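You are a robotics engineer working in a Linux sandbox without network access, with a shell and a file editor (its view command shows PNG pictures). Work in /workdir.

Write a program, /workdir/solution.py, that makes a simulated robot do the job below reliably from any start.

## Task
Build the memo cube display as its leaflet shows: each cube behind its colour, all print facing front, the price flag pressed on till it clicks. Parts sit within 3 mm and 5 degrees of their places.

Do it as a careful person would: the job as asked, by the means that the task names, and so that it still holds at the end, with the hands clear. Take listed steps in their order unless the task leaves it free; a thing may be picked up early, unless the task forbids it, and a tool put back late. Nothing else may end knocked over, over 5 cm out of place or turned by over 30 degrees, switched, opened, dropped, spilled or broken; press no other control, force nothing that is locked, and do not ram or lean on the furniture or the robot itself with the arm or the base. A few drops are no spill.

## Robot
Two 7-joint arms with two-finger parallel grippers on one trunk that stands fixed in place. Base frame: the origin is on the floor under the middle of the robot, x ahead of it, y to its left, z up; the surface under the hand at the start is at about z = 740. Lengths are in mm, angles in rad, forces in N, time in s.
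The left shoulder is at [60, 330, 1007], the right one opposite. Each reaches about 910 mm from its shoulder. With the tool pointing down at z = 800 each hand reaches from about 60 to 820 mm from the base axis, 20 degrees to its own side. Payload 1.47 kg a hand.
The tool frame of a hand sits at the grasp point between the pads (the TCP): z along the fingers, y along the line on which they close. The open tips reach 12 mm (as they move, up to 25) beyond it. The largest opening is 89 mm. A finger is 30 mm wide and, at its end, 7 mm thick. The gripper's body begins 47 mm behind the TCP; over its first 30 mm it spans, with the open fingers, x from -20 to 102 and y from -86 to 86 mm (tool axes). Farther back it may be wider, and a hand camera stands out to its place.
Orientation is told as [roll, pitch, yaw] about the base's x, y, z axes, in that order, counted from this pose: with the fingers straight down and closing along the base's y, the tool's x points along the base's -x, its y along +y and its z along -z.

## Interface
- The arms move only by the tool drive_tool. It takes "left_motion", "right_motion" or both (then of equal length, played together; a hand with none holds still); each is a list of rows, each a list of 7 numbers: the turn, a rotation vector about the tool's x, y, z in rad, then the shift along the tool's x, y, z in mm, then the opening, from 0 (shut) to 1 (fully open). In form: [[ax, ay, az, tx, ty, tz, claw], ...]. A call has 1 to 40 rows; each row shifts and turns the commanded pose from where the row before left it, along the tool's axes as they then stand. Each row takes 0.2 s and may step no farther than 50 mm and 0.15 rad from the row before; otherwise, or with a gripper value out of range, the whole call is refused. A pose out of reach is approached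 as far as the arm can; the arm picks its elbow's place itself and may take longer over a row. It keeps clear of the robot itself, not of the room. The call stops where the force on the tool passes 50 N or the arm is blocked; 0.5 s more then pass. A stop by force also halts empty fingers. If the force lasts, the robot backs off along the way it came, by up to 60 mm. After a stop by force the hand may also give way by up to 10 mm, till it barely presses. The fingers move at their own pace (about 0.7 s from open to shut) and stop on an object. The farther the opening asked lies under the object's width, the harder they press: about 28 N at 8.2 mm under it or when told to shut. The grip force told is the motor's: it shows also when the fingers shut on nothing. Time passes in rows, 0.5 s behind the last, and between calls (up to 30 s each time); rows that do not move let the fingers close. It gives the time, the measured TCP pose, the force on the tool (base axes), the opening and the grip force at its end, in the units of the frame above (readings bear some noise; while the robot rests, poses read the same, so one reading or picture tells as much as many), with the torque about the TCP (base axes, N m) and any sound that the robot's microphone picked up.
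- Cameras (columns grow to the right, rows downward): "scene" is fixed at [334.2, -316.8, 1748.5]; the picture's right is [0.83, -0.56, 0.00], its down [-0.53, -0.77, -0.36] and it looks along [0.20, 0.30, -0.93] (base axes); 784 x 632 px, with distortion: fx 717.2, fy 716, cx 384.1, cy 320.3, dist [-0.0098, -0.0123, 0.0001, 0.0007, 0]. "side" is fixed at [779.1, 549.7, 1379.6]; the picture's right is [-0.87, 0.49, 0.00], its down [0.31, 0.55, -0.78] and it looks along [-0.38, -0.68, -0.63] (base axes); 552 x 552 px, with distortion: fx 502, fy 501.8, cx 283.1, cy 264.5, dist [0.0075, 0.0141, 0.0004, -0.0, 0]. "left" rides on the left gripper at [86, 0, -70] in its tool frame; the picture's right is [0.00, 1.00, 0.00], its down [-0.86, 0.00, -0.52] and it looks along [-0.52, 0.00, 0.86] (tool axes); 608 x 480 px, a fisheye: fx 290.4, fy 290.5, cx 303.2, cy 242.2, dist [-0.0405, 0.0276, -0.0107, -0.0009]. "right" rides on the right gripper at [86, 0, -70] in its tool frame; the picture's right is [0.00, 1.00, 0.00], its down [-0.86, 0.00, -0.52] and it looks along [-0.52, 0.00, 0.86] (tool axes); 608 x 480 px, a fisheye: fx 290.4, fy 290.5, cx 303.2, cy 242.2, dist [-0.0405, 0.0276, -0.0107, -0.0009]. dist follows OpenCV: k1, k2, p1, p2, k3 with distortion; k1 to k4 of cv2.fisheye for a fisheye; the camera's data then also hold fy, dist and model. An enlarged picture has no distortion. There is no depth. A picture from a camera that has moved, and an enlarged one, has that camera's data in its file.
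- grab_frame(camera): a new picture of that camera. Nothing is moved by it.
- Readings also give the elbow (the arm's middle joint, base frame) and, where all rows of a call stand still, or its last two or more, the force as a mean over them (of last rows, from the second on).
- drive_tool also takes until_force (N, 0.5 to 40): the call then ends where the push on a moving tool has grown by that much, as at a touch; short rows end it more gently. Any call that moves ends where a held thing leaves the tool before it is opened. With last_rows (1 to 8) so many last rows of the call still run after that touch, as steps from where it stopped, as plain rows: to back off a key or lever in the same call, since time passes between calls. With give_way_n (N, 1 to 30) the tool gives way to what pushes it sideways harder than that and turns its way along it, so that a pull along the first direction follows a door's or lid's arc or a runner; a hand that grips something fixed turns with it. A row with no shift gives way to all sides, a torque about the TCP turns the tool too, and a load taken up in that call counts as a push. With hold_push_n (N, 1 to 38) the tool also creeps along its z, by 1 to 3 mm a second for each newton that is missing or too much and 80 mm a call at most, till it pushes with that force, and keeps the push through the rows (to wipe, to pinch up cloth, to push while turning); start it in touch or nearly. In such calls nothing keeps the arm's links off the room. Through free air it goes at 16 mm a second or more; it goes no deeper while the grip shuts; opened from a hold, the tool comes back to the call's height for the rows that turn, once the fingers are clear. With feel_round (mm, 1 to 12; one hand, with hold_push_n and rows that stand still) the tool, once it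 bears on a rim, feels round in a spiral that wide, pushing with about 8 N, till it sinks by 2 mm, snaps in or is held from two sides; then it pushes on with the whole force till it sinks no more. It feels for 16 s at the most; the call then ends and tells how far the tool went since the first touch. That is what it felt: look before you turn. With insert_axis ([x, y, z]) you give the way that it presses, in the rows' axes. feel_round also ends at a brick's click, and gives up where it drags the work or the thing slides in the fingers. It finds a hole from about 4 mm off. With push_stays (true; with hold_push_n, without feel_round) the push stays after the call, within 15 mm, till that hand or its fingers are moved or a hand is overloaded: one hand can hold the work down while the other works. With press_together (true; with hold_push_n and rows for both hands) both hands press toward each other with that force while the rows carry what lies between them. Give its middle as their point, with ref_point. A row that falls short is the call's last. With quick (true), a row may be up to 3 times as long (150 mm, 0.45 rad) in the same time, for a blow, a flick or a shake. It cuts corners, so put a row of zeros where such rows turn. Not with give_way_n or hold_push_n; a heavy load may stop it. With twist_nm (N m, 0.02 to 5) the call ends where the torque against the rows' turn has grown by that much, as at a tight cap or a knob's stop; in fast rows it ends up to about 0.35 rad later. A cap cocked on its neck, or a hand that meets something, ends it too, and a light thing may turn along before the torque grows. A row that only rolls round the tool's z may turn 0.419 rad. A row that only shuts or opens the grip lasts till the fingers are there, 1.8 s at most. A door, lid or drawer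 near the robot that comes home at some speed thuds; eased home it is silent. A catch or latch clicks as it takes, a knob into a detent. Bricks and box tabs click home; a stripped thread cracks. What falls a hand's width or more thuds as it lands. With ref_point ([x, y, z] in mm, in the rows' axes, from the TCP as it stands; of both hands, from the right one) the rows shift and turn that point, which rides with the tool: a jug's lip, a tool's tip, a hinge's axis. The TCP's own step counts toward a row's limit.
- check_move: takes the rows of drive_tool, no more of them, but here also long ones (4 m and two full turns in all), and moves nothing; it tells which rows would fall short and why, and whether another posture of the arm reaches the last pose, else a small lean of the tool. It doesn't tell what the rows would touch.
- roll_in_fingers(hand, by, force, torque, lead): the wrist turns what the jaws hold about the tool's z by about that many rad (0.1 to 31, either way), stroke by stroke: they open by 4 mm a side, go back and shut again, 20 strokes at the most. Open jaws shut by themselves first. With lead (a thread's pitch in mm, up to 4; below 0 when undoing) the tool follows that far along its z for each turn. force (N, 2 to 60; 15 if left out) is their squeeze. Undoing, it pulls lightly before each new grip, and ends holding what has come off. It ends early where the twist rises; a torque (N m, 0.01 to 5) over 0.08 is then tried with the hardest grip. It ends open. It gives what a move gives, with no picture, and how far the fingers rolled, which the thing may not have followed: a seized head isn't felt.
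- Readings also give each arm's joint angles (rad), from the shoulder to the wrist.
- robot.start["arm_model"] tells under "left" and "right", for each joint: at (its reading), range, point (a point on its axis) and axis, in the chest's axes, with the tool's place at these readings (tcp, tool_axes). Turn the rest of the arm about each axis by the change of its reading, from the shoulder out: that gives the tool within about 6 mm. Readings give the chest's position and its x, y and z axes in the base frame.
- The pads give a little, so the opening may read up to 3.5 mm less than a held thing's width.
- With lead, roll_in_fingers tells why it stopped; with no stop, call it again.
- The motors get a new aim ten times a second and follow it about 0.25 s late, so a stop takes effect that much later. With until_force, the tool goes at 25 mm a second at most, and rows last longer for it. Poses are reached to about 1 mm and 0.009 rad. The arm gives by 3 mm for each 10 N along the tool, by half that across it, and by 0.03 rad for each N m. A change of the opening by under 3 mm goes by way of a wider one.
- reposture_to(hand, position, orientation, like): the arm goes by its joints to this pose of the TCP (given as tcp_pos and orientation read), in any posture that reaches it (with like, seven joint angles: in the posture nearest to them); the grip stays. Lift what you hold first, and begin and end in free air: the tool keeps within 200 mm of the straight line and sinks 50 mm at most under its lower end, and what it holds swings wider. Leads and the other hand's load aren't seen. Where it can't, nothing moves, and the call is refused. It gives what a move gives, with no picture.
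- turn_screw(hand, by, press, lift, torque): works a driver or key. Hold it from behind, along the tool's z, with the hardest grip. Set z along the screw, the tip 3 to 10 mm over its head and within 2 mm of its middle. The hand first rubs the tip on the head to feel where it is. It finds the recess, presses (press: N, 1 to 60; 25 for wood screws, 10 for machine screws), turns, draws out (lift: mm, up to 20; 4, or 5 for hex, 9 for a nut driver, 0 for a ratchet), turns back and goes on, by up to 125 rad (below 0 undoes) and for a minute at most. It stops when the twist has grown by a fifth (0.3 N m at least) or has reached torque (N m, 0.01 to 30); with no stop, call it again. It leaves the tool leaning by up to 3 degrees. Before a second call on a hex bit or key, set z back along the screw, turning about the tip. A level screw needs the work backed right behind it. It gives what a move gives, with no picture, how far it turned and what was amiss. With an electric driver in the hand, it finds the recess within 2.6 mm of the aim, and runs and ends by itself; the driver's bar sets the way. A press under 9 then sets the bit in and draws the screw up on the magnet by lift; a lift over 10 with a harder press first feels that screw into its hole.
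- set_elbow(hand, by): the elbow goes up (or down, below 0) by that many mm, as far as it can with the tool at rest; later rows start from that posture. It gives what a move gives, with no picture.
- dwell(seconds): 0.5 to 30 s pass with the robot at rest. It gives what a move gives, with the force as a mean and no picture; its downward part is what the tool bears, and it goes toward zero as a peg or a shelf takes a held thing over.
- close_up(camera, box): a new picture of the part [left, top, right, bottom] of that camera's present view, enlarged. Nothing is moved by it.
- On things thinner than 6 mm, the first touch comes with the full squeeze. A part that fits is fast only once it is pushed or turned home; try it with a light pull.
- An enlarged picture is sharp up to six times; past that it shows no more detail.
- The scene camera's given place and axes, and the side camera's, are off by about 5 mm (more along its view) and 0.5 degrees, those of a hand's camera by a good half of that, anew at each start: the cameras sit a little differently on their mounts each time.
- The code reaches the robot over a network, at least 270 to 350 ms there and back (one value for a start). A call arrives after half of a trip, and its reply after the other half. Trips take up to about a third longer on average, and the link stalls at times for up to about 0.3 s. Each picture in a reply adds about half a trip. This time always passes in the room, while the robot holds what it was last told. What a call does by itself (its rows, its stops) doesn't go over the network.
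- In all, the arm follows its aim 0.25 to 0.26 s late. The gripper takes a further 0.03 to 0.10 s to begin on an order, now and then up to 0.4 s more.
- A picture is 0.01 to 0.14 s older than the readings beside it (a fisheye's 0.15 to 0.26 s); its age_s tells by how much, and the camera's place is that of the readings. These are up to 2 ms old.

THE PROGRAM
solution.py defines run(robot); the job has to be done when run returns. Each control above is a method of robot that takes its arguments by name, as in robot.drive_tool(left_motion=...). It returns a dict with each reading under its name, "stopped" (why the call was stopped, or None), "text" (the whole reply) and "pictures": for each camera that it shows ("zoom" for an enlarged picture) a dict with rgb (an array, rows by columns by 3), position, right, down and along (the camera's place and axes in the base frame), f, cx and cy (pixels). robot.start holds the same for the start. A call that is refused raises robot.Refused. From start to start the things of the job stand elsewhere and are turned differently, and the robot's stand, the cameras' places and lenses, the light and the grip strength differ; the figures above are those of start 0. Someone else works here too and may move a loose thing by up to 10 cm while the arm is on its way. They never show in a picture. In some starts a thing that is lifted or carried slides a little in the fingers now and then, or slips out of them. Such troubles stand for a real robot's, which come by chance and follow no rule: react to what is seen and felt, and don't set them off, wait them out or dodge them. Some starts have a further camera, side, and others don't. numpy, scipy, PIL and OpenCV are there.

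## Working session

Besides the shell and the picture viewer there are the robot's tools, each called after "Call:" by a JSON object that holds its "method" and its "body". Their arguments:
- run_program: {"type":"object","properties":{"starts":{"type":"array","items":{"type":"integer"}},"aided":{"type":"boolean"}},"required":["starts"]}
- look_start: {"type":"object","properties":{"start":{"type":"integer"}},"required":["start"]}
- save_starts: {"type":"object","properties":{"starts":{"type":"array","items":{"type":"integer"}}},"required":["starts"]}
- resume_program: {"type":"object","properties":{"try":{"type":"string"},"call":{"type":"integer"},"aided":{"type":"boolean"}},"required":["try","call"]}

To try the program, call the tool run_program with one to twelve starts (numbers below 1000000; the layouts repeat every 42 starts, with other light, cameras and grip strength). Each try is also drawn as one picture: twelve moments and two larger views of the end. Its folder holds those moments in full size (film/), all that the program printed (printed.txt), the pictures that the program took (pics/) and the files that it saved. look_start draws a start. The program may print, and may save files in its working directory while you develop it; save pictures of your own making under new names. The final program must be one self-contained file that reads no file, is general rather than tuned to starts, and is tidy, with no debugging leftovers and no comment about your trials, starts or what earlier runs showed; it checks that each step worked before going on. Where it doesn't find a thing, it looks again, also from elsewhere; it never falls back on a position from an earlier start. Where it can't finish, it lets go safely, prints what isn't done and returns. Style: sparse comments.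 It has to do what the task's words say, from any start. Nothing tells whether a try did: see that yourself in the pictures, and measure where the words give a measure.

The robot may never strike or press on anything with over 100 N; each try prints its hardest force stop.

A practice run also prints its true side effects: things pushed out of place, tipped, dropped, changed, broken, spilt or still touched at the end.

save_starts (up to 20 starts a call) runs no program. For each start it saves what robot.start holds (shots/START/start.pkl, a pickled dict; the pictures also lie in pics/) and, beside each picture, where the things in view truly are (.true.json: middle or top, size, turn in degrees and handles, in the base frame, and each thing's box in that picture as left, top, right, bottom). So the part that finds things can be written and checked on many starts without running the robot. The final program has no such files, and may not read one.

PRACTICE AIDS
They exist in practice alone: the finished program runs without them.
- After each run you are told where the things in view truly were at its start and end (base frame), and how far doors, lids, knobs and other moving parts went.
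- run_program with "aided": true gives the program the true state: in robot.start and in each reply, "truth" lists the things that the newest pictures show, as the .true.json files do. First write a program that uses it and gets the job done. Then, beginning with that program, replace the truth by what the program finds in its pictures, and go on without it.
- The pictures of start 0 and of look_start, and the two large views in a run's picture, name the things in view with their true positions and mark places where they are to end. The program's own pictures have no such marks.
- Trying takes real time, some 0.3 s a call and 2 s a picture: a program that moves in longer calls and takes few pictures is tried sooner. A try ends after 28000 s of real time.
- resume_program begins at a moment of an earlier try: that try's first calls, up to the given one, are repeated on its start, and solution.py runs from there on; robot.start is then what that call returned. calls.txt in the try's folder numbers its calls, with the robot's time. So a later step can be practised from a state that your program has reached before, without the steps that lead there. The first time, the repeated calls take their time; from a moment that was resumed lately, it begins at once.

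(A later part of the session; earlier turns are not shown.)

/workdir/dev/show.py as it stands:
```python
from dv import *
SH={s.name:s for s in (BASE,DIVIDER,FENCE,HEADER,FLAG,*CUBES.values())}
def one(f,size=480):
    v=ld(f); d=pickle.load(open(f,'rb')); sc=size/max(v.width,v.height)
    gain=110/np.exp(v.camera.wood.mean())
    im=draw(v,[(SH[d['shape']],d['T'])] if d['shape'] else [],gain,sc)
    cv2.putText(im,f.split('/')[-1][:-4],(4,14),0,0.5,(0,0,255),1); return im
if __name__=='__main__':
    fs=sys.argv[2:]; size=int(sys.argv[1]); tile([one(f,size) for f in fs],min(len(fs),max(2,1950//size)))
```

```bash
cd /workdir && cat src/20_view.py src/30_find.py
```

```text
# ---------------------------------------------------------------- pictures

# Against the table's wood: log red/green, log blue/green, and the range of the log brightness.
TINTS = {'wood': [(0, 0, -0.5, 0.4), (0.07, -0.08, -0.8, 0.2), (-0.06, 0.08, 0, 0.4)],
         'white': [(-0.22, 0.3, 0.2, 1.2)],
         'grey': [(-0.22, 0.3, -0.3, 0)],
         'dark': [(-0.2, 0.27, -3, -0.5), (-0.1, 0.13, -3, -0.8)],
         'yellow': [(-0.16, -0.33, -0.4, 0.6), (-0.17, -0.12, 0.25, 0.8)],
         'blue': [(-0.55, 0.41, -0.2, 0.7)],
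         'green': [(-0.39, 0.03, -0.3, 0.7)],
         'pink': [(0.22, 0.31, -0.3, 0.7), (0.02, 0.31, 0.4, 0.9)],
         'orange': [(0.45, -0.25, -0.9, 0.4), (0.3, -0.02, -0.6, 0.5), (0.5, -0.55, -0.9, 0.2)],
         'teal': [(-0.8, 0.26, -1.4, 0.1), (-0.5, 0.22, -1.2, -0.3)],
         'other': [(-0.6, 1.1, -1.5, 0.3), (1.0, 0.3, -1.5, 0.2), (0.6, 0.25, -1.5, -0.1), (-0.9, -0.3, -1.5, 0)]}
MOUNT_SLACK = (4, 4, 4, 0.8, 0.8, 0.8)


class Camera:
    """What a camera's pictures share: the lens, the correction of its place and how the wood looks."""

    def __init__(self, name, picture):
        self.name, self.lens, self.mount = name, picture, np.eye(4)
        view = View(picture, self)
        table = grid(range(300, 760, 12), range(-460, 300, 12), [TABLE]).reshape(-1, 3)
        self.wood = np.median(np.log(sample(view.smooth(1), view.project(table[view.sees(table)])) + 4), axis=0)


class View:
    def __init__(self, picture, camera):
        self.camera = camera
        self.rgb = np.asarray(picture['rgb'])
        self.height, self.width = self.rgb.shape[:2]
        self.stated = np.eye(4)
        axes = np.column_stack([picture['right'], picture['down'], picture['along']])
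        self.stated[:3, :3] = Rotation.from_matrix(axes).as_matrix()
        self.stated[:3, 3] = picture['position']
        self.focal = np.array([picture['f'], picture.get('fy', picture['f'])], float)
        self.centre = np.array([picture['cx'], picture['cy']], float)
        self.model, self.dist = picture.get('model'), np.array(picture.get('dist', ()), float)
        self.blockers = []
        self._smooth = {}

    @property
    def pose(self):
        return self.stated @ self.camera.mount

    @property
    def eye(self):
        return self.pose[:3, 3]

    def pixels(self, local):
        side = np.maximum(norm(local[..., :2]), 1e-9)[..., None]
        if self.model == 'fisheye':
            angle = np.arctan2(side, local[..., 2:])
            flat = local[..., :2] / side * angle * np.polyval([*self.dist[::-1], 1], np.minimum(angle, 1.4) ** 2)
        else:
            flat = local[..., :2] / np.maximum(local[..., 2:], 1e-3)
            if self.model:
                r2 = np.minimum((flat ** 2).sum(-1, keepdims=True), 1.5)
                flat = flat * (1 + self.dist[0] * r2 + self.dist[1] * r2 ** 2)
        return flat * self.focal + self.centre

    def project(self, points):
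        return self.pixels(apply(inv(self.pose), points))

    def rays(self, pixels):
        flat = (np.asarray(pixels, float) - self.centre) / self.focal
        size = np.maximum(norm(flat), 1e-9)[..., None]
        ideal = size.copy()
        if self.model:
            terms = [*self.dist[::-1], 1] if self.model == 'fisheye' else [self.dist[1], self.dist[0], 1]
            for _ in range(5):
                ideal = size / np.polyval(terms, np.minimum(ideal, 1.4) ** 2)
        angle = ideal if self.model == 'fisheye' else np.arctan(ideal)
        return np.concatenate([flat / size * np.sin(angle), np.cos(angle)], -1) @ self.pose[:3, :3].T

    def on_level(self, pixels, z):
        rays = self.rays(pixels)
        return self.eye + rays * ((z - self.eye[2]) / np.minimum(rays[..., 2], -1e-3))[..., None]

    def inside(self, pixels, margin=3):
        ok = ((pixels >= margin) & (pixels < np.array([self.width, self.height]) - 1 - margin)).all(-1)
        if self.model == 'fisheye':
            ok &= norm((pixels - self.centre) / self.focal) < 1.0
        return ok

    def scale(self, point):
        """Pixels to the millimetre at that point."""
        across = self.pose[:3, 0]
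        return norm(self.project(point + across) - self.project(point))

    def smooth(self, sigma):
        sigma = round(2 * sigma) / 2
        if sigma not in self._smooth:
            self._smooth[sigma] = cv2.GaussianBlur(self.rgb.astype(np.float32), (0, 0), sigma)
        return self._smooth[sigma]

    def tints(self):
        d = np.log(self.smooth(1) + 4) - self.camera.wood
        red, blue, light = d[..., 0] - d[..., 1], d[..., 2] - d[..., 1], d.mean(-1)
        return np.argmin([np.min([(red - r) ** 2 + (blue - b) ** 2 + 0.3 * (light - light.clip(low, high)) ** 2
                                  for r, b, low, high in kinds], axis=0) for kinds in TINTS.values()], axis=0)

    def mask(self, colours):
        return np.isin(self.tints, [list(TINTS).index(c) for c in colours]).astype(np.float32)

    def shows(self, colours, points):
        """How far each point lies on one of these colours, 0 to 1."""
        return sample(self.mask(colours), self.project(points))

    def sees(self, points, others=(), margin=-0.05):
        """Which points lie in the picture and are hidden neither by a hand nor by the other things."""
        ok, sight = self.inside(self.project(points)), unit(points - self.eye)
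        for shape, T, grow in self.blockers + [(s, T, margin) for s, T in others]:
            toward = apply(T, shape.middle) - self.eye
            near = ok & (norm(np.cross(sight, toward)) < shape.radius + 2 * grow)
            if near.any():
                ok[near] = ~shape.hides(apply(inv(T), points[near]), apply(inv(T), self.eye), grow)
        return ok


def sample(image, pixels):
    flat = np.asarray(pixels, np.float32).reshape(-1, 2)
    rows = len(flat) // 1024 + 1
    grid = np.zeros((rows * 1024, 2), np.float32)
    grid[:len(flat)] = flat
    out = cv2.remap(image, grid.reshape(rows, 1024, 2), None, cv2.INTER_LINEAR, borderMode=cv2.BORDER_REPLICATE)
    return out.reshape(rows * 1024, *image.shape[2:])[:len(flat)].reshape(*np.shape(pixels)[:-1], *image.shape[2:])


class Outline:
    """The edges of a posed shape that one view shows."""

    def __init__(self, view, shape, T, others=()):
        self.view = view
        sight = unit(apply(inv(T), view.eye) - shape.points)
        a, b = (shape.normal_a * sight).sum(1), (shape.normal_b * sight).sum(1)
        rim = a * b <= 0
        ok = (rim | shape.sharp) & (np.maximum(a, b) > 0.02) & (np.abs((shape.tangents * sight).sum(1)) < 0.97)
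        ok[ok] = view.sees(apply(T, shape.points[ok]), [(shape, T), *others])
        self.points, self.rim, self.count = shape.points[ok], rim[ok], int(ok.sum())
        world = apply(T, self.points)
        self.pixels = view.project(world)
        self.along = unit(view.project(world + 0.1 * shape.tangents[ok] @ T[:3, :3].T) - self.pixels)
        self.across = self.along[:, ::-1] * [1, -1]
        outward = view.project(world + 0.1 * (shape.normal_a + shape.normal_b)[ok] @ T[:3, :3].T) - self.pixels
        self.across *= np.where((outward * self.across).sum(1) < 0, -1, 1)[:, None]
        self.scale = view.scale(apply(T, shape.middle))

    def strength(self, offsets, sigma):
        """How strong an edge the picture has at these offsets across each sample."""
        at = self.pixels[:, None] + offsets[:, None] * self.across[:, None]
        image, step = self.view.smooth(sigma), 0.8 * sigma * self.across[:, None]
        slope = sum(sample(image, at + step + t * self.along[:, None]) - sample(image, at - step + t * self.along[:, None])
                    for t in (-2, 0, 2))
        level = sample(self.view.smooth(5), self.pixels).mean(-1) + 20
        return np.sqrt((slope ** 2).mean(-1)) / (3 * level[:, None])

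    def border(self, offsets):
        """How plainly the shape's own colour ends at these offsets across each sample of its silhouette."""
        def tint(offsets):
            d = np.log(sample(self.view.smooth(1), self.pixels[:, None] + offsets[:, None] * self.across[:, None]) + 4)
            return np.stack([d[..., 0] - d[..., 1], d[..., 2] - d[..., 1], 0.3 * d.mean(-1)], -1)

        own = np.median(tint(np.linspace(-30, -14, 5) * self.scale).reshape(-1, 3), axis=0)
        inner, outer = (np.exp(-(norm(tint(offsets + mm * self.scale) - own) / 0.2) ** 2) for mm in (-1.7, 1.7))
        return np.maximum(inner - outer, 0) * self.rim[:, None]

    def match(self, reach):
        """For each sample, the offset (px) to the likeliest edge within reach (mm), and its weight."""
        reach = max(reach * self.scale, 2.0)
        offsets = np.arange(-np.ceil(reach) - 1, np.ceil(reach) + 1.1, 0.5)
        g = self.strength(offsets, 1.0)
        left, mid, right = g[:, :-2], g[:, 1:-1], g[:, 2:]
        merit = np.where((mid >= left) & (mid > right) & (mid > 0.025),
                         mid / (mid + 0.15) * np.exp(-(offsets[1:-1] / reach) ** 2), 0)
        rows, best = np.arange(self.count), merit.argmax(1)
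        l, m, r = left[rows, best], mid[rows, best], right[rows, best]
        found = offsets[1:-1][best] + 0.25 * (l - r) / np.minimum(l - 2 * m + r, -1e-6)
        valid = merit[rows, best] > 0
        return np.where(valid, found, 0), valid * m / (m + 0.08)


def nudge(values):
    """A small motion: three shifts in mm, three turns in hundredths of a radian."""
    return pose(values[:3], np.asarray(values[3:]) / 100)


def slopes(outline, place, count):
    """How the samples move across their edges (px) with each number that `place` takes."""
    at = [outline.view.pixels(apply(place(step), outline.points)) for step in np.eye(count + 1, count) * 0.01]
    return np.array([((p - at[-1]) * outline.across).sum(1) / 0.01 for p in at[:-1]]).T


def search(shape, T, views, span, others=(), frame=None, by_colour=False):
    """The pose within +-span (a nudge in `frame`, at most three of it free) that best meets the pictures' edges."""
    frame = T if frame is None else frame
    held = inv(frame) @ T
    outlines = [o for o in (Outline(v, shape, T, others) for v in views) if o.count > 10]
    if not outlines:
        return T
    lever = norm(apply(held, shape.corners)).max() / 100
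    fine = max(0.7, 1 / max(o.scale for o in outlines), max(span[:3]) / 14)
    steps = [np.linspace(-s, s, 2 * min(14, int(np.ceil(s * (lever if i > 2 else 1) / fine))) + 1)
             for i, s in enumerate(span)]
    tries = grid(*steps).reshape(-1, 6).astype(np.float32)
    score = np.zeros(len(tries))
    for o in outlines:
        some = slice(None, None, 1 + o.count // 350)
        J = slopes(o, lambda x: inv(o.view.pose) @ frame @ nudge(x) @ held, 6)[some].astype(np.float32)
        moves = np.rint(J @ tries.T).astype(int)
        most = min(np.abs(moves).max(), 300)
        offsets = np.arange(-most, most + 1.0)
        g = o.strength(offsets, float(np.clip(0.45 * fine * o.scale, 1, 3)))[some]
        g = g / (g + 0.2)
        if by_colour:
            g = 0.5 * g + o.border(offsets)[some]
        score += np.take_along_axis(g, np.clip(moves + most, 0, 2 * most), 1).sum(0) * some.step
    score *= 1 - 0.03 * ((tries / np.maximum(span, 1e-6)) ** 2).sum(1)
    return frame @ nudge(tries[score.argmax()]) @ held


def fit(shape, T, views, slack, others=(), frame=None, reach=2.0, cameras=()):
    """Fits the shape's edges; slack is the spread allowed to each number of a nudge in `frame`.

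    The mounts of the named cameras are fitted along. Returns the pose and the share of its edges that were found.
    """
    frame = T if frame is None else frame
    held = inv(frame) @ T
    before = [c.mount for c in cameras]
    stiffness = np.diag(1 / np.maximum([*slack, *MOUNT_SLACK * len(cameras)], 1e-3) ** 2)
    x, support = np.zeros(len(stiffness)), 0.0

    def mount(camera, x):
        if camera not in cameras:
            return camera.mount
        i = cameras.index(camera)
        return before[i] @ nudge(x[6 + 6 * i:12 + 6 * i])

    for now in np.geomspace(reach, 1.75 * shape.play, 5 if reach <= 2 else 9):
        rows = []
        for view in views:
            o = Outline(view, shape, T, others)
            if o.count > 5:
                J = slopes(o, lambda d: inv(view.stated @ mount(view.camera, x + d)) @ frame @ nudge((x + d)[:6]) @ held,
                           len(x))
                rows.append(np.column_stack([J, *o.match(now), np.full((o.count, 2), (o.scale, min(1, 100 / o.count)))]))
        if not rows:
            return T, 0.0
        rows = np.vstack(rows)
        J, (offset, weight, scale, share) = rows[:, :-4], rows[:, -4:].T
        step = np.zeros(len(x))
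        for _ in range(5):
            w = share * weight / (1 + ((offset - J @ step) / np.maximum(0.45 * now * scale, 0.8)) ** 2) ** 2
            step = np.linalg.solve((J.T * w) @ J + stiffness, (J.T * w) @ offset - stiffness @ x)
        x += step
        T = frame @ nudge(x[:6]) @ held
        for camera in cameras:
            camera.mount = mount(camera, x)
        support = np.mean((weight > 0.3) & (np.abs(offset - J @ step) < np.maximum(shape.play * scale, 0.8)))
    return T, support


def remount(shape, poses, views):
    """Sets the mount of the camera that took these views so that the poses found in them are one; gives that pose."""
    seen = [view.project(apply(T, shape.corners)) for view, T in zip(views, poses)]

    def misses(x):
        views[0].camera.mount, corners = nudge(x[6:]), apply(poses[0] @ nudge(x[:6]), shape.corners)
        pixels = np.ravel([view.project(corners) for view in views]) - np.ravel(seen)
        return np.append(pixels / 10, x[6:] / MOUNT_SLACK)

    x = least_squares(misses, np.zeros(12), loss='soft_l1', f_scale=0.2).x
    views[0].camera.mount = nudge(x[6:])
    return poses[0] @ nudge(x[:6])


# ---------------------------------------------------------------- finding things

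CELL, INK = 2.0, 0.18
WORKPLACE = np.array([(250, -580), (830, 470)])


def silhouette(shape, T, eye):
    """The outline that a posed shape covers on the table, as seen from the eye."""
    corners = apply(T, shape.corners)
    if corners[:, 2].min() > TABLE + 4:
        corners[:, 2] = corners[:, 2].clip(TABLE + 18)
    sight = corners - eye
    flat = eye[:2] + sight[:, :2] * ((TABLE - eye[2]) / np.minimum(sight[:, 2], -40))[:, None]
    return cv2.convexHull(flat.astype(np.float32))[:, 0]


def locate(view, shape, rest, others=(), near=None, radius=130.0):
    """Where the view may show this shape, lying as `rest` up to a turn about the vertical: (score, pose), best first."""
    size = 2 * shape.radius
    low, high = WORKPLACE if near is None else (near[:2] - radius, near[:2] + radius)
    origin = np.floor(low - 1.5 * size)
    table = grid(*[np.arange(a, b + 1.5 * size, CELL) for a, b in zip(origin, high)], [TABLE])[:, :, 0]
    coarse = table[::3, ::3]
    seen = view.sees(coarse.reshape(-1, 3), others, 3.0).reshape(coarse.shape[:2]).astype(np.float32)
    seen = cv2.erode(cv2.resize(seen, table.shape[1::-1]), np.ones((3, 3)))
    wood = view.shows(['wood'], table)
    beyond = cv2.blur((1 - wood) * view.inside(view.project(table)), (85, 85)) > 0.8
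    beyond = cv2.dilate(beyond.astype(np.uint8), np.ones((61, 61))) * (cv2.blur(wood, (25, 25)) < 0.7)
    own = view.shows(shape.colours, table) * seen * (1 - beyond)
    inner = cv2.dilate(0.6 * own + (0.4 - 1.4 * wood) * seen * (1 - beyond), np.ones((2, 2)))
    maps = np.dstack([inner, wood * seen - own + 0.4 * (1 - seen)]).astype(np.float32)
    rest = shift(*-apply(rest, shape.middle) * (1, 1, 0)) @ rest
    gain = 1 - (apply(rest, shape.middle)[2] - TABLE) / (view.eye[2] - TABLE)

    def match(at, yaw, slack):
        T = shift(*at) @ turn(z=yaw) @ rest
        outline = (silhouette(shape, T, view.eye) - origin) / CELL
        first, last = np.floor(outline.min(0)).astype(int) - 5, np.ceil(outline.max(0)).astype(int) + 6
        if (first < slack).any() or (last + slack > maps.shape[:2]).any():
            return -1.0, at, yaw
        mask = np.zeros(last - first, np.uint8)
        cv2.fillConvexPoly(mask, np.rint((outline - first)[:, ::-1] * 16).astype(np.int32), 1, cv2.LINE_8, 4)
        away = cv2.distanceTransform(1 - mask, cv2.DIST_L2, 3)
        ring = (away > 1.2) & (away < 4)
        template = np.dstack([mask / mask.sum(), ring / ring.sum()]).astype(np.float32) / 2
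        window = maps[first[0] - slack:last[0] + slack, first[1] - slack:last[1] + slack]
        _, score, _, (column, row) = cv2.minMaxLoc(cv2.matchTemplate(window, template, cv2.TM_CCORR))
        return score, at + (np.array([row, column]) - slack) * CELL * gain, yaw

    by_wood = cv2.blur(wood * seen, (int(size * 0.6) // 2 + 8,) * 2) > 0.15
    spots = view.eye[:2] + (table[(own > 0.5) & by_wood][:, :2] - view.eye[:2]) * gain
    spots = spots[((spots > low) & (spots < high)).all(1)]
    step = 30 + size / 8
    cells, counts = np.unique(np.rint(spots / step), axis=0, return_counts=True)
    turns = np.linspace(0, PI, int(size / 5), endpoint=False)
    rough = [max((match(cell * step, yaw, int(step / CELL * 0.8)) for yaw in turns), key=lambda m: m[0])
             for cell in cells[counts >= 3]]
    found = []
    for score, at, yaw in sorted(rough, key=lambda m: -m[0])[:12]:
        for span in (turns[1], turns[1] / 3):
            score, at, yaw = max((match(at, yaw + d, 4) for d in np.linspace(-span, span, 7)), key=lambda m: m[0])
        found.append((score, shift(*at) @ turn(z=yaw) @ rest))
    found.sort(key=lambda f: -f[0])
    return [(score, T) for i, (score, T) in enumerate(found)
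            if all(norm(T[:2, 3] - U[:2, 3]) > 22 for _, U in found[:i])]


def table_under(view):
    """The spot of the table behind every third pixel."""
    return view.on_level(grid(range(0, view.height, 3), range(0, view.width, 3))[..., ::-1], TABLE)


def unexplained(view, colours, known):
    """The pixels of these colours that belong neither to a known part nor to what stands round the workplace."""
    spots, mask = table_under(view), 0
    flat, size = spots.reshape(-1, 3), spots.shape[:2]
    floor = (spots[..., 0] < WORKPLACE[0, 0]) & (view.mask(['grey', 'dark'])[::3, ::3] > 0)
    near = ((spots[..., :2] > WORKPLACE[0] - (100, 0)) & (spots[..., :2] < WORKPLACE[1] + 40)).all(-1) & ~floor
    foreign = np.uint8((view.tints[::3, ::3] != 0) & view.sees(flat, known).reshape(size) & ~floor)
    _, blobs = cv2.connectedComponents(cv2.morphologyEx(foreign, cv2.MORPH_OPEN, np.ones((4, 4))))
    outside = np.bincount(blobs.ravel(), ~near.ravel()) > 0.35 * np.bincount(blobs.ravel())
    near &= cv2.dilate(np.uint8(outside[blobs] & (blobs > 0)), np.ones((7, 7))) == 0
    for colour in colours:
        alike = [(shape, T) for shape, T in known if colour in shape.colours and shape is not BASE]
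        free = np.float32(near & view.sees(flat, alike, 2.0).reshape(size))
        mask = mask + view.mask([colour]) * cv2.resize(free, (view.width, view.height))
    return mask


def tumbled(views, shape, spot, known):
    """Poses near the spot, turned any way, in which the shape's outline holds its colours in all views; best first."""
    rng, centre, some = np.random.default_rng(0), shape.skin.mean(0), slice(None, None, len(shape.points) // 70)
    points, a, b = shape.points[some] - centre, shape.normal_a[some], shape.normal_b[some]
    masks = [unexplained(view, shape.colours + COLOURS * (shape is FENCE), known) for view in views]

    def rate(at, turns, blur):
        R, scores = turns.as_matrix(), []
        for view, mask in zip(views, masks):
            image = cv2.GaussianBlur(mask, (0, 0), 0.7 * blur * view.scale(spot))
            sight = np.einsum('nji,nj->ni', R, view.eye - at)[:, None] - points
            rim = (sight * a).sum(-1) * (sight * b).sum(-1) < 0
            inner, outer = (sample(image, view.project(at[:, None] + (points + d * (a + b)) @ R.transpose(0, 2, 1)))
                            for d in (-blur, blur))
            scores.append(((1.3 * inner - outer) * rim).sum(1) / np.maximum(rim.sum(1), 1))
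        sunk = TABLE - 2 - at[:, 2] - (R[:, 2] @ points.T).min(1)
        return np.mean(scores, axis=0) - sunk.clip(0) / 30

    cells = grid(*[np.arange(-190, 191, 5)] * 2, np.arange(2, 100, 5)).reshape(-1, 3) + (*spot[:2], TABLE)
    weights = np.exp(-(norm(cells - spot) / 130) ** 2)
    for view, mask in zip(views, masks):
        weights *= np.where(view.sees(cells), 0.02 + sample(cv2.blur(mask, (7, 7)), view.project(cells)), 0.15)
    at = cells[rng.choice(len(cells), 12000, p=weights / weights.sum())]
    turns = Rotation.random(len(at), 0).as_matrix()
    flat = Rotation.from_euler('xz', np.column_stack([rng.integers(0, 4, 6000) * PI / 2, rng.uniform(-PI, PI, 6000)]))
    turns = Rotation.from_matrix(np.vstack([turns[:6000], flat.as_matrix()]))
    for kept, stride in zip(np.geomspace(400, 40, 16).astype(int), np.geomspace(8, 1, 16)):
        blur = max(2.0, 0.7 * stride)
        best = np.argsort(-rate(at, turns, blur))[:kept].repeat(14)
        moved = np.arange(len(best))[:, None] % 14 > 0
        at = at[best] + moved * rng.normal(0, 0.7 * stride, (len(best), 3))
        turns = turns[best] * Rotation.from_rotvec(moved * rng.normal(0, stride, (len(best), 3)) / np.sqrt(
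            (points ** 2).sum(1).mean() - (points ** 2).mean(0)) * 0.7)
        best = rate(at, turns, blur).reshape(-1, 14).argmax(1) + 14 * np.arange(len(best) // 14)
        at, turns = at[best], turns[best]
    scores = rate(at, turns, 2.0)
    found = [(scores[i], pose(at[i], turns[i].as_rotvec()) @ shift(*-centre)) for i in np.argsort(-scores)]
    return [(score, T) for i, (score, T) in enumerate(found)
            if all(shape.depths(apply(inv(U) @ T, shape.corners)).min(1).mean() > 5 for _, U in found[:i])]


def colours_at(views, shape, T, points, others):
    """The log colours, against the wood, of these points of a posed shape, from the view that shows most of them."""
    world = apply(T, points)
    square = [abs(unit(apply(inv(T), view.eye) - shape.middle)[1]) for view in views]
    seen = [view.sees(world, [(shape, T), *others]) & (cos > 0.22) for cos, view in zip(square, views)]
    best = np.argmax([some.sum() * cos ** 2 for some, cos in zip(seen, square)])
    view = views[best]
    return np.log(sample(view.smooth(1), view.project(world))[seen[best]] + 4) - view.camera.wood


def label_ink(views, cube, T, others):
    """How much ink lies where the label's bold line belongs, for each quarter turn of the cube; nothing if unseen."""
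    world = apply(T, grid(np.linspace(-22, 22, 111), np.linspace(-22, 22, 111), [50.1])[:, :, 0])
    ink, weight = 0, 1e-6
    for view in views:
        light = np.log(sample(view.smooth(0.5), view.project(world)).max(-1) + 4)
        seen = view.sees(world.reshape(-1, 3), [(cube, T), *others]).reshape(light.shape)
        seen = seen * max(0, unit(view.eye - world[55, 55]) @ T[:3, 2] - 0.2)
        ink, weight = ink + cv2.morphologyEx(light, cv2.MORPH_BLACKHAT, np.ones((9, 9))) * seen, weight + seen
    return np.array([np.rot90(ink / weight, -quarters)[15:96, 58:73].mean() for quarters in range(4)])


def label_side(cube, T, views, others):
    """The cube's pose with z through its label or, if none shows, through the side that shows least."""
    faces = [T @ about(cube.middle, turn(*PI / 2 * np.array(axis)))
             for axis in ((0, 0, 0), (1, 0, 0), (2, 0, 0), (3, 0, 0), (0, 1, 0), (0, 3, 0))]
    inks = [label_ink(views, cube, U, others).max() for U in faces]
    dbg('label', np.round(inks, 2), np.round([U[2, 2] for U in faces], 2))
    if max(inks) > INK:
        return faces[np.argmax(inks)]
    return faces[np.argmin([ink + (abs(U[2, 2]) > 0.7) for ink, U in zip(inks, faces)])]


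def facing(shape, T, views, others, trust=0.0):
    """The pose turned so that the print (or the notch) lies where the shape has it; `trust` speaks for T as it is."""
    if shape in CUBES.values():
        scores = label_ink(views, shape, T, others)
    else:
        seen = [colours_at(views, shape, U, MARKS[shape], others) for U in (T, T @ turn(z=PI))]
        scores = [marks.std(0).max() if len(marks) > len(MARKS[shape]) / 5 else 0.2 for marks in seen]
    dbg('facing', shape.name, np.round(scores, 2))
    scores[0] += trust
    return T @ turn(z=2 * PI * np.argmax(scores) / len(scores))


def patch_colours(T, views, others):
    """The colours on the fence, from left to right; None if they aren't plain to see."""
    misses = []
    for x in BAYS:
        seen = colours_at(views, FENCE, T, grid(np.arange(x - 14, x + 14), [-1.6], [15, 16.5, 18]).reshape(-1, 3), others)
        if len(seen) < 10:
            return None
        red, green, blue = np.median(seen, axis=0)
        misses.append([np.hypot(red - green - TINTS[c][0][0], blue - green - TINTS[c][0][1]) for c in COLOURS])
    order = min(itertools.permutations(range(4)), key=lambda p: np.choose(p, np.transpose(misses)).sum())
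    dbg('patches', order, np.round(np.array(misses, float), 2).tolist())
    return [COLOURS[i] for i in order] if np.choose(order, np.transpose(misses)).mean() < 0.3 else None


class FreeSpace:
    """What the pictures prove of the room between the known things."""

    def __init__(self, views, known):
        self.maps = []
        for view in views:
            spots = table_under(view)
            flat = spots.reshape(-1, 3)
            explained = (view.sees(flat) & ~view.sees(flat, known, 4.0)).reshape(spots.shape[:2]).astype(np.uint8)
            free = cv2.resize(explained, (view.width, view.height), interpolation=cv2.INTER_NEAREST) | (view.tints == 0)
            self.maps.append((view, cv2.distanceTransform(free, cv2.DIST_L2, 3)))

    def room(self, points):
        """The least distance that each point can have from anything unknown."""
        return np.max([sample(away, view.project(points)) * view.inside(view.project(points))
                       * norm(points - view.eye) / view.focal[0] for view, away in self.maps], axis=0)
```

```bash
cd /workdir && grep -n -B12 -A25 "not where it was" runs/030_start166/printed.txt | cut -c1-220 | head -120; ls runs/030_start166 | head -30
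```

```text
1-the divider slipped out of the fingers
2-the divider slipped out of the fingers
3:the base is not where it was
4-the right hand did not get to [529.  28. 910.]
5-calls 546 cpu 45 {'drive_tool': (355, 681), 'set_elbow': (18, 26), 'grab_frame': (46, 109), 'close_up': (127, 274)}
calls.txt
film
film.png
log.txt
pics
printed.txt
solution.py
v016_001_calright.pkl
v016_002_calright.pkl
v016_003_calright.pkl
v016_004_calright.pkl
v016_005_calright.pkl
v028_006_calleft.pkl
v028_007_calleft.pkl
v028_008_calleft.pkl
v028_009_calleft.pkl
v028_010_calleft.pkl
v031_011_scene.pkl
v032_012_survey.pkl
v033_013_survey.pkl
v034_014_survey.pkl
v035_015_survey.pkl
v036_016_survey.pkl
v037_017_survey.pkl
v038_018_survey.pkl
v039_019_survey.pkl
v040_020_survey.pkl
v041_021_survey.pkl
v048_022_inspect.pkl
v048_023_inspect.pkl
```

```bash
cd /workdir && grep -h "^ *base " runs/0{27,28,29,30}_*/printed.txt | awk '{print $2, $3}' | python3 -c "
import sys,collections,numpy as np
v=[float(l.split()[1]) for l in sys.stdin]
v=np.array(v);print(len(v),np.percentile(v,[0,0.5,1,2,5,10,25,50]))
"; grep -l "not where it was" runs/0{25,26,27,28,29,30}_*/printed.txt; cat dev/dbg.py
```

```text
runs/025_start116/printed.txt
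runs/028_start160/printed.txt
runs/028_start162/printed.txt
runs/029_start172/printed.txt
runs/030_start166/printed.txt


# ---- development only
import pickle, time
_n = [0]
_log = []
def dbg(*a, quiet=False):
    line = ' '.join(str(x) for x in a).replace('np.float64', '').replace('np.float32', '')
    if not _log: np.set_printoptions(precision=2, suppress=True, linewidth=200)
    _log.append(line)
    if LIVE:
        with open('log.txt', 'a') as f: f.write(f'[{_calls[0]}] ' + line + '\n')
    elif not quiet: print(line)
LIVE = False
_calls = [0]
_rig = []
def dump(view, name, shape=None, T=None, known=None, **more):
    if not LIVE: return
    _n[0] += 1
    pickle.dump({'rgb': view.rgb, 'camera': view.camera.name, 'stated': view.stated, 'focal': view.focal, 'centre': view.centre, 'model': view.model,
                 'dist': view.dist, 'mount': view.camera.mount, 'wood': view.camera.wood, 'shape': shape and shape.name, 'T': T, 'known': [(s.name, U) for s, U in known or ()], 'truth': _rig[0].readings.get('truth') if known else None, **more,
                 'blockers': [(s.name, round(2 * abs(s.pieces[0][:, 1]).min()), U, g) for s, U, g in view.blockers]}, open(f'v{_calls[0]:03d}_{_n[0]:03d}_{name}.pkl', 'wb'))
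def delta(A, B):
    D = inv(A) @ B
    return f'{D[:3, 3].round(2)} {np.degrees(rotvec(D)).round(2)}'
_NAMES = {'base': 'display base', 'divider': 'divider', 'fence': 'front fence', 'header': 'header board', 'flag': 'price flag'}
def err(rig, shape, T):
    ts = [t for t in rig.readings.get('truth') or () if t['name'] == _NAMES.get(shape.name, 'memo cube')]
    c = apply(T, shape.middle)
    if not ts: return f'at {c.round().tolist()} {np.degrees(yaw_of(T)):.0f}'
    t = min(ts, key=lambda t: norm(np.array(t['centre']) - c))
    a = np.degrees(wrap(yaw_of(T) - np.radians(t['yaw'] - (90 if shape is DIVIDER else 0))))
    return f"err {(c - t['centre']).round(1).tolist()} {a:.0f} tilt {t['tilt']}"
_call = Rig.call
_spent = {}
def _counted(self, name, **k):
    _calls[0] += 1; _rig[:] = [self]
    t = time.time()
    try:
        return _call(self, name, **k)
    finally:
        n, s = _spent.get(name, (0, 0)); _spent[name] = n + 1, s + time.time() - t
Rig.call = _counted
_run = run
def run(robot):
    global LIVE
    LIVE = True
    try:
        _run(robot)
    finally:
        print('calls', _calls[0], 'cpu', round(time.process_time()), {k: (n, round(t)) for k, (n, t) in _spent.items()})
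def tail(rig):
    return ' | '.join(l[:200] for l in rig.readings['text'].split('\n') if not l.startswith(('left', 'right', 'chest', 'time_s', 'truth')))
def sound(rig):
    return ' | '.join(l[:200] for l in rig.readings['text'].split('\n') if l.startswith('heard'))Traceback (most recent call last):
  File "<string>", line 4, in <module>
    v=np.array(v);print(len(v),np.percentile(v,[0,0.5,1,2,5,10,25,50]))
                               ~~~~~~~~~~~~~^^^^^^^^^^^^^^^^^^^^^^^^^^
    return _quantile_unchecked(
        a, q, axis, out, overwrite_input, method, keepdims, weights)
    return _ureduce(a,
                    func=_quantile_ureduce_func,
    ...<5 lines>...
                    overwrite_input=overwrite_input,
                    method=method)
    r = func(a, **kwargs)
    result = _quantile(arr,
                       quantiles=q,
    ...<2 lines>...
                       out=out,
                       weights=wgt)
    slices_having_nans = np.isnan(arr[-1, ...])
                                  ~~~^^^^^^^^^
IndexError: index -1 is out of bounds for axis 0 with size 0
```

```bash
cd /workdir && grep -n -B14 -A40 "not where it was" runs/030_start166/log.txt | cut -c1-240
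```

```text
371-[463]   settle [-0.37 -2.55 -1.36] [ 7.9 -1.8 -1.7]
372-[464]   settle [0.04 0.03 1.05] [-3.3  2.8 -2.7]
373-[465]   settle [-0.2   0.31  0.65] [-4.5  4.7 -2.7]
374-[467] check 0.92 [-0.01  0.13  0.03] [0.   0.   0.03]
375-[468] grip 2.9 24.8 [ 0.3 -0.7 -0.1] [1.56 1.24 0.19] [ 0.19 -0.09  0.3 ]
376-[469] carry 817
377-[470]   at r [529.  28. 910.] -2.31 [-0.12  0.74  1.07  1.55 -0.68  1.25 -1.99]
378-[470] post 1.3 [ 534.  332. 1028.] -1.57 26
379-[471]   at l [ 534.  332. 1028.] 1.35 [-0.68  0.04  0.47  1.86  0.43  1.36  1.25]
380-[472] base right 0.57 0.87 [-0.18  0.4  -0.1 ] [ 0.   -0.03 -0.02]
381-[473]   at l [ 300.  520. 1080.] -2.71 [-0.45 -0.6  -0.16  2.25 -0.09  1.48 -2.52]
382-[474]   elbow 119 [ 0.25  0.51  0.51  1.59 -0.27  1.11 -2.22]
383-[475]   at r [ 300. -520. 1080.] -2.57 [-0.42 -0.58 -0.18  2.23 -0.09  1.49 -2.51]
384-[477] spot base 0.9 err [0.0, -0.4, 2.4] -0 tilt 0
385:[477] TROUBLE the base is not where it was
386-[477] carry 880
387-[478] travel short right [529.  28. 910.] ((39.83261559543934), (0.08299308724205033)) -2.38 [ 0.25  0.47  0.52  1.56 -0.28  1.1  -2.21] stopped in row 17 (right hand): the arm was blocked; the commanded pose is now the measured one
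388-[478] TROUBLE the right hand did not get to [529.  28. 910.]
389-[478] carry 815
390-[479] travel short right [529.  28. 910.] ((36.46968060493081), (0.06807319451486997)) -2.33 [ 0.23  0.47  0.52  1.57 -0.27  1.11 -2.22] None
391-[480] travel short right [529.  28. 910.] ((24.751283796371496), (0.04542737140043017)) -2.33 [ 0.23  0.53  0.52  1.62 -0.26  1.1  -2.23] None
392-[481] travel short right [529.  28. 910.] ((11.421950042450254), (0.023962130569350832)) -2.34 [ 0.24  0.52  0.52  1.6  -0.27  1.12 -2.22] None
393-[482]   at r [529.  28. 910.] -2.34 [ 0.24  0.5   0.52  1.6  -0.27  1.11 -2.21]
394-[482] post 1.3 [ 530.  328. 1027.] -1.57 27
395-[483]   at l [ 530.  328. 1027.] 1.36 [-0.7   0.02  0.5   1.88  0.44  1.36  1.25]
396-[484] base right 0.63 0.83 [0.07 0.08 0.05] [ 0.   -0.04  0.01]
397-[485] base left 0.73 0.8 [ 0.94  1.01 -0.26] [ 0.01 -0.03  0.07]
398-[485] in hand 0.6 [ 30.7    0.   -13.74] [  0.   -10.32   0.  ] err [-0.7, 0.2, 0.5] -0 tilt 10
399-[487]   settle [ 1.9   1.31 -0.35] [8.9 1.7 0.1]
400-[488]   settle [ 1.28 -0.11  0.41] [-0.4 -1.3  1.4]
401-[489]   settle [ 1.48 -0.11  0.31] [-0.4 -1.3  1.4]
402-[492]   peck (0, 0) [[0.2, 0.6, 18.4], [0.1, 0.6, 24.1]] False [ 0.15 -0.49 -0.6 ] miss [-1.9  0.6  0.6] [0. 0. 0.]
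403-[494]   peck (0, 0) [[-0.6, 0.7, 10.7], [-0.7, 0.6, 18.2]] False [ 1.28 -0.67 -0.7 ] miss [-0.6  0.7  0.6] [0.  0.  0.4]
404-[496]   peck (0, 0) [[-0.7, 1.7, -0.2], [-0.7, 1.7, -0.1]] True [-0.19 -0.12  0.7 ] miss [-0.7  1.7  1.7] [0.  0.  0.4]
405-[499] base right 0.79 0.84 [-0.08  0.06 -0.24] [ 0.   -0.06  0.08]
406-[500] base left 0.92 0.83 [1.06 0.91 0.07] [ 0.02 -0.01  0.07]
407-[500] placed 0.74 [-0.45 -0.31 -0.13] [-1.89  0.02 -0.11] err [0.1, 0.4, 0.6] -0 tilt 2
408-[500] ==== flag 982
409-[501]   at l [ 300.  520. 1080.] -2.71 [-0.41 -0.6  -0.18  2.24 -0.1   1.49 -2.5 ]
410-[502]   at r [ 715. -147.  945.] 1.75 [ 0.28  0.87 -0.02  0.82  0.02  1.45  1.71]
411-[505]   at r [ 479. -166.  945.] 1.82 [ 0.37 -0.03  0.    2.15  0.    1.02  1.82]
412-[507] facing flag [0.03 0.89]
413-[507] inspect flag 0.93 err [-0.5, -0.3, 0.3] 0 tilt 0
414-[508] options [((0.0), 'r', [0.0, 0.0, 45.0], (2.4)), ((0.0), 'r', [0.0, 0.0, 45.0], (2.4)), ((3.0), 'r', [4.0, 0.0, 47.0], (2.4))]
415-[509]   at r [ 628. -149.  870.] -1.38 [ 0.23  0.52  0.09  1.62 -0.05  1.   -1.35]
416-[510] check 0.96 [ 0.29  0.51 -0.27] [-0.13  0.03 -0.32]
417-[512]   settle [-2.87 -1.7  -0.53] [-7.2  1.2  5.9]
418-[513]   settle [-0.81 -0.72  0.57] [ 1.6  3.2 -3.1]
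419-[514]   settle [-1.01 -0.82  0.47] [ 1.6  3.2 -3.1]
420-[517] check 0.96 [ 0.08  0.12 -0.02] [-0.03 -0.07 -0.11]
421-[518] grip 2.4 24.1 [-0.8  0.1  1.1] [-1.43 -0.22  0.75] [ 0.29 -0.23 -0.18]
422-[519] carry 890
423-[520]   at r [596.  22. 947.] -2.45 [ 0.37  0.66  0.33  1.21 -0.2   1.31 -2.35]
424-[520] post 1.3 [ 597.  324. 1127.] -1.57 26
425-[521]   at l [ 597.  324. 1127.] 1.41 [-0.59  0.3   0.52  1.29  0.3   1.62  1.49]
```

```bash
cd /workdir && for r in 028_start160 028_start162 029_start172; do echo == $r; grep -B5 -A6 "TROUBLE the base is not where it was" runs/$r/log.txt | cut -c1-200; done; grep -h "\] base " runs/0{27,28,29,30}_*/log.txt | awk '{print $3, $4}' | python3 -c "
import sys,collections,numpy as np
v=[float(l.split()[1]) for l in sys.stdin]
v=np.array(v);print(len(v),np.percentile(v,[0,0.5,1,2,5,10,25,50]))
"
```

```text
== 028_start160
[389]   at l [ 507.  237. 1028.] 1.55 [-0.65 -0.12  0.6   2.03  0.54  1.28  1.35]
[390] base right 0.54 0.43 [-0.03  0.32 -0.25] [ 0.01 -0.01 -0.04]
[391]   at l [ 300.  520. 1080.] -2.75 [-0.39 -0.61 -0.21  2.24 -0.11  1.49 -2.48]
[392]   at r [ 300. -520. 1080.] -2.57 [-0.18 -0.63 -0.34  2.24 -0.2   1.5  -2.38]
[394] spot base 0.78 err [0.2, 0.1, 2.1] -0 tilt 0
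[394] TROUBLE the base is not where it was
[394] carry 880
[395]   elbow 81 [-0.45 -0.6  -0.15  2.25 -0.08  1.48 -2.5 ]
[396]   at r [506. -67. 910.] 0.64 [-0.43  0.42  1.1   1.92 -0.43  1.06  0.93]
[396] post 1.2 [ 503.  241. 1028.] -1.57 36
[397]   at l [ 503.  241. 1028.] 1.56 [-0.77 -0.14  0.7   2.03  0.56  1.31  1.33]
[398] base right 0.62 0.76 [-0.56  0.41 -0.31] [ 0.   -0.03 -0.  ]
== 028_start162
[347]   elbow -73 [-0.58  0.42  0.75  1.51  0.04  1.45  1.18]
[348]   at l [ 300.  520. 1080.] -2.61 [-0.54 -0.59 -0.09  2.25 -0.05  1.48 -2.56]
[349]   elbow 71 [ 0.29  0.5   0.57  1.62 -0.29  1.11 -1.31]
[350]   at r [ 300. -520. 1080.] -2.55 [-0.29 -0.61 -0.26  2.24 -0.15  1.5  -2.44]
[352] spot base 0.79 err [-0.1, 0.1, 2.1] 0 tilt 0
[352] TROUBLE the base is not where it was
[352] carry 880
[353]   at r [486.  70. 911.] -1.48 [ 0.3   0.5   0.56  1.61 -0.29  1.11 -1.33]
[353] post 3.4 [ 593.  257. 1007.] -2.09 21
[354]   at l [ 593.  257. 1007.] 1.06 [-0.59  0.44  0.76  1.5   0.03  1.45  1.19]
[355] base right 0.62 0.72 [ 0.26 -0.2   0.17] [-0.01 -0.02  0.02]
[356] base left 0.95 0.99 [-0.24  0.81  0.21] [ 0.05 -0.1  -0.28]
== 029_start172
[429]   at l [ 588.  280. 1026.] 1.22 [-0.71  0.36  0.76  1.55  0.19  1.44  1.3 ]
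[430] base right 0.58 0.78 [-0.33  0.05 -0.25] [-0.   -0.02 -0.02]
[431]   at l [ 300.  520. 1080.] -2.64 [-0.59 -0.59 -0.05  2.24 -0.03  1.48 -2.58]
[432]   at r [ 300. -520. 1080.] -2.58 [ 0.04 -0.71 -0.5   2.24 -0.31  1.55 -2.28]
[434] spot base 0.86 err [-0.1, -0.9, 1.8] -0 tilt 0
[434] TROUBLE the base is not where it was
[434] carry 880
[435]   elbow 123 [-0.36 -0.61 -0.23  2.25 -0.13  1.49 -2.49]
[436]   at r [514.  -9. 910.] 0.89 [-0.12  0.52  0.9   1.72 -0.45  1.12  1.16]
[436] post 1.2 [ 596.  287. 1028.] -1.83 33
[437]   at l [ 596.  287. 1028.] 1.21 [-0.7   0.41  0.76  1.5   0.16  1.45  1.31]
[438] base right 0.64 0.76 [-0.39  0.03 -0.21] [-0.   -0.01 -0.05]
1662 [0.54    0.63305 0.67    0.71    0.76    0.81    0.87    0.93   ]
```

```bash
cd /workdir && sed -n '468,486p' runs/030_start166/calls.txt | cut -c1-600; ls runs/030_start166/film; ls runs/030_start166/v47* runs/030_start166/v48*
```

```text
468 909.2 s drive_tool
469 911.1 s drive_tool
470 919.0 s drive_tool
471 925.9 s drive_tool
472 926.3 s close_up
473 933.5 s drive_tool
474 935.2 s set_elbow
475 939.5 s drive_tool
476 939.9 s grab_frame
477 942.2 s close_up
478 947.5 s drive_tool
479 948.8 s drive_tool
480 950.0 s drive_tool
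481 951.3 s drive_tool
482 952.5 s drive_tool
483 959.5 s drive_tool
484 959.8 s close_up
485 960.6 s close_up
486 962.6 s drive_tool
00_0s.png
01_45s.png
02_92s.png
03_152s.png
04_237s.png
05_350s.png
06_514s.png
07_633s.png
08_702s.png
09_811s.png
10_940s.png
11_1078s.png
runs/030_start166/v472_134_base.pkl
runs/030_start166/v484_135_base.pkl
runs/030_start166/v485_136_base.pkl
runs/030_start166/v485_137_held.pkl
```

```bash
cd /workdir && python3 dev/show.py 640 runs/030_start166/v472_134_base.pkl runs/030_start166/v484_135_base.pkl runs/030_start166/v485_136_base.pkl runs/030_start166/v485_137_held.pkl; ls runs/030_start166/pics | tail -30
```

```text
532_zoom.json
532_zoom.png
546_zoom.json
546_zoom.png
547_zoom.json
547_zoom.png
551_right.json
551_right.png
552_zoom.json
552_zoom.png
554_right.json
554_right.png
555_zoom.json
555_zoom.png
556_scene.json
556_scene.png
558_zoom.json
558_zoom.png
565_zoom.json
565_zoom.png
570_zoom.json
570_zoom.png
571_zoom.json
571_zoom.png
572_zoom.json
572_zoom.png
590_zoom.json
590_zoom.png
591_zoom.json
591_zoom.png
```

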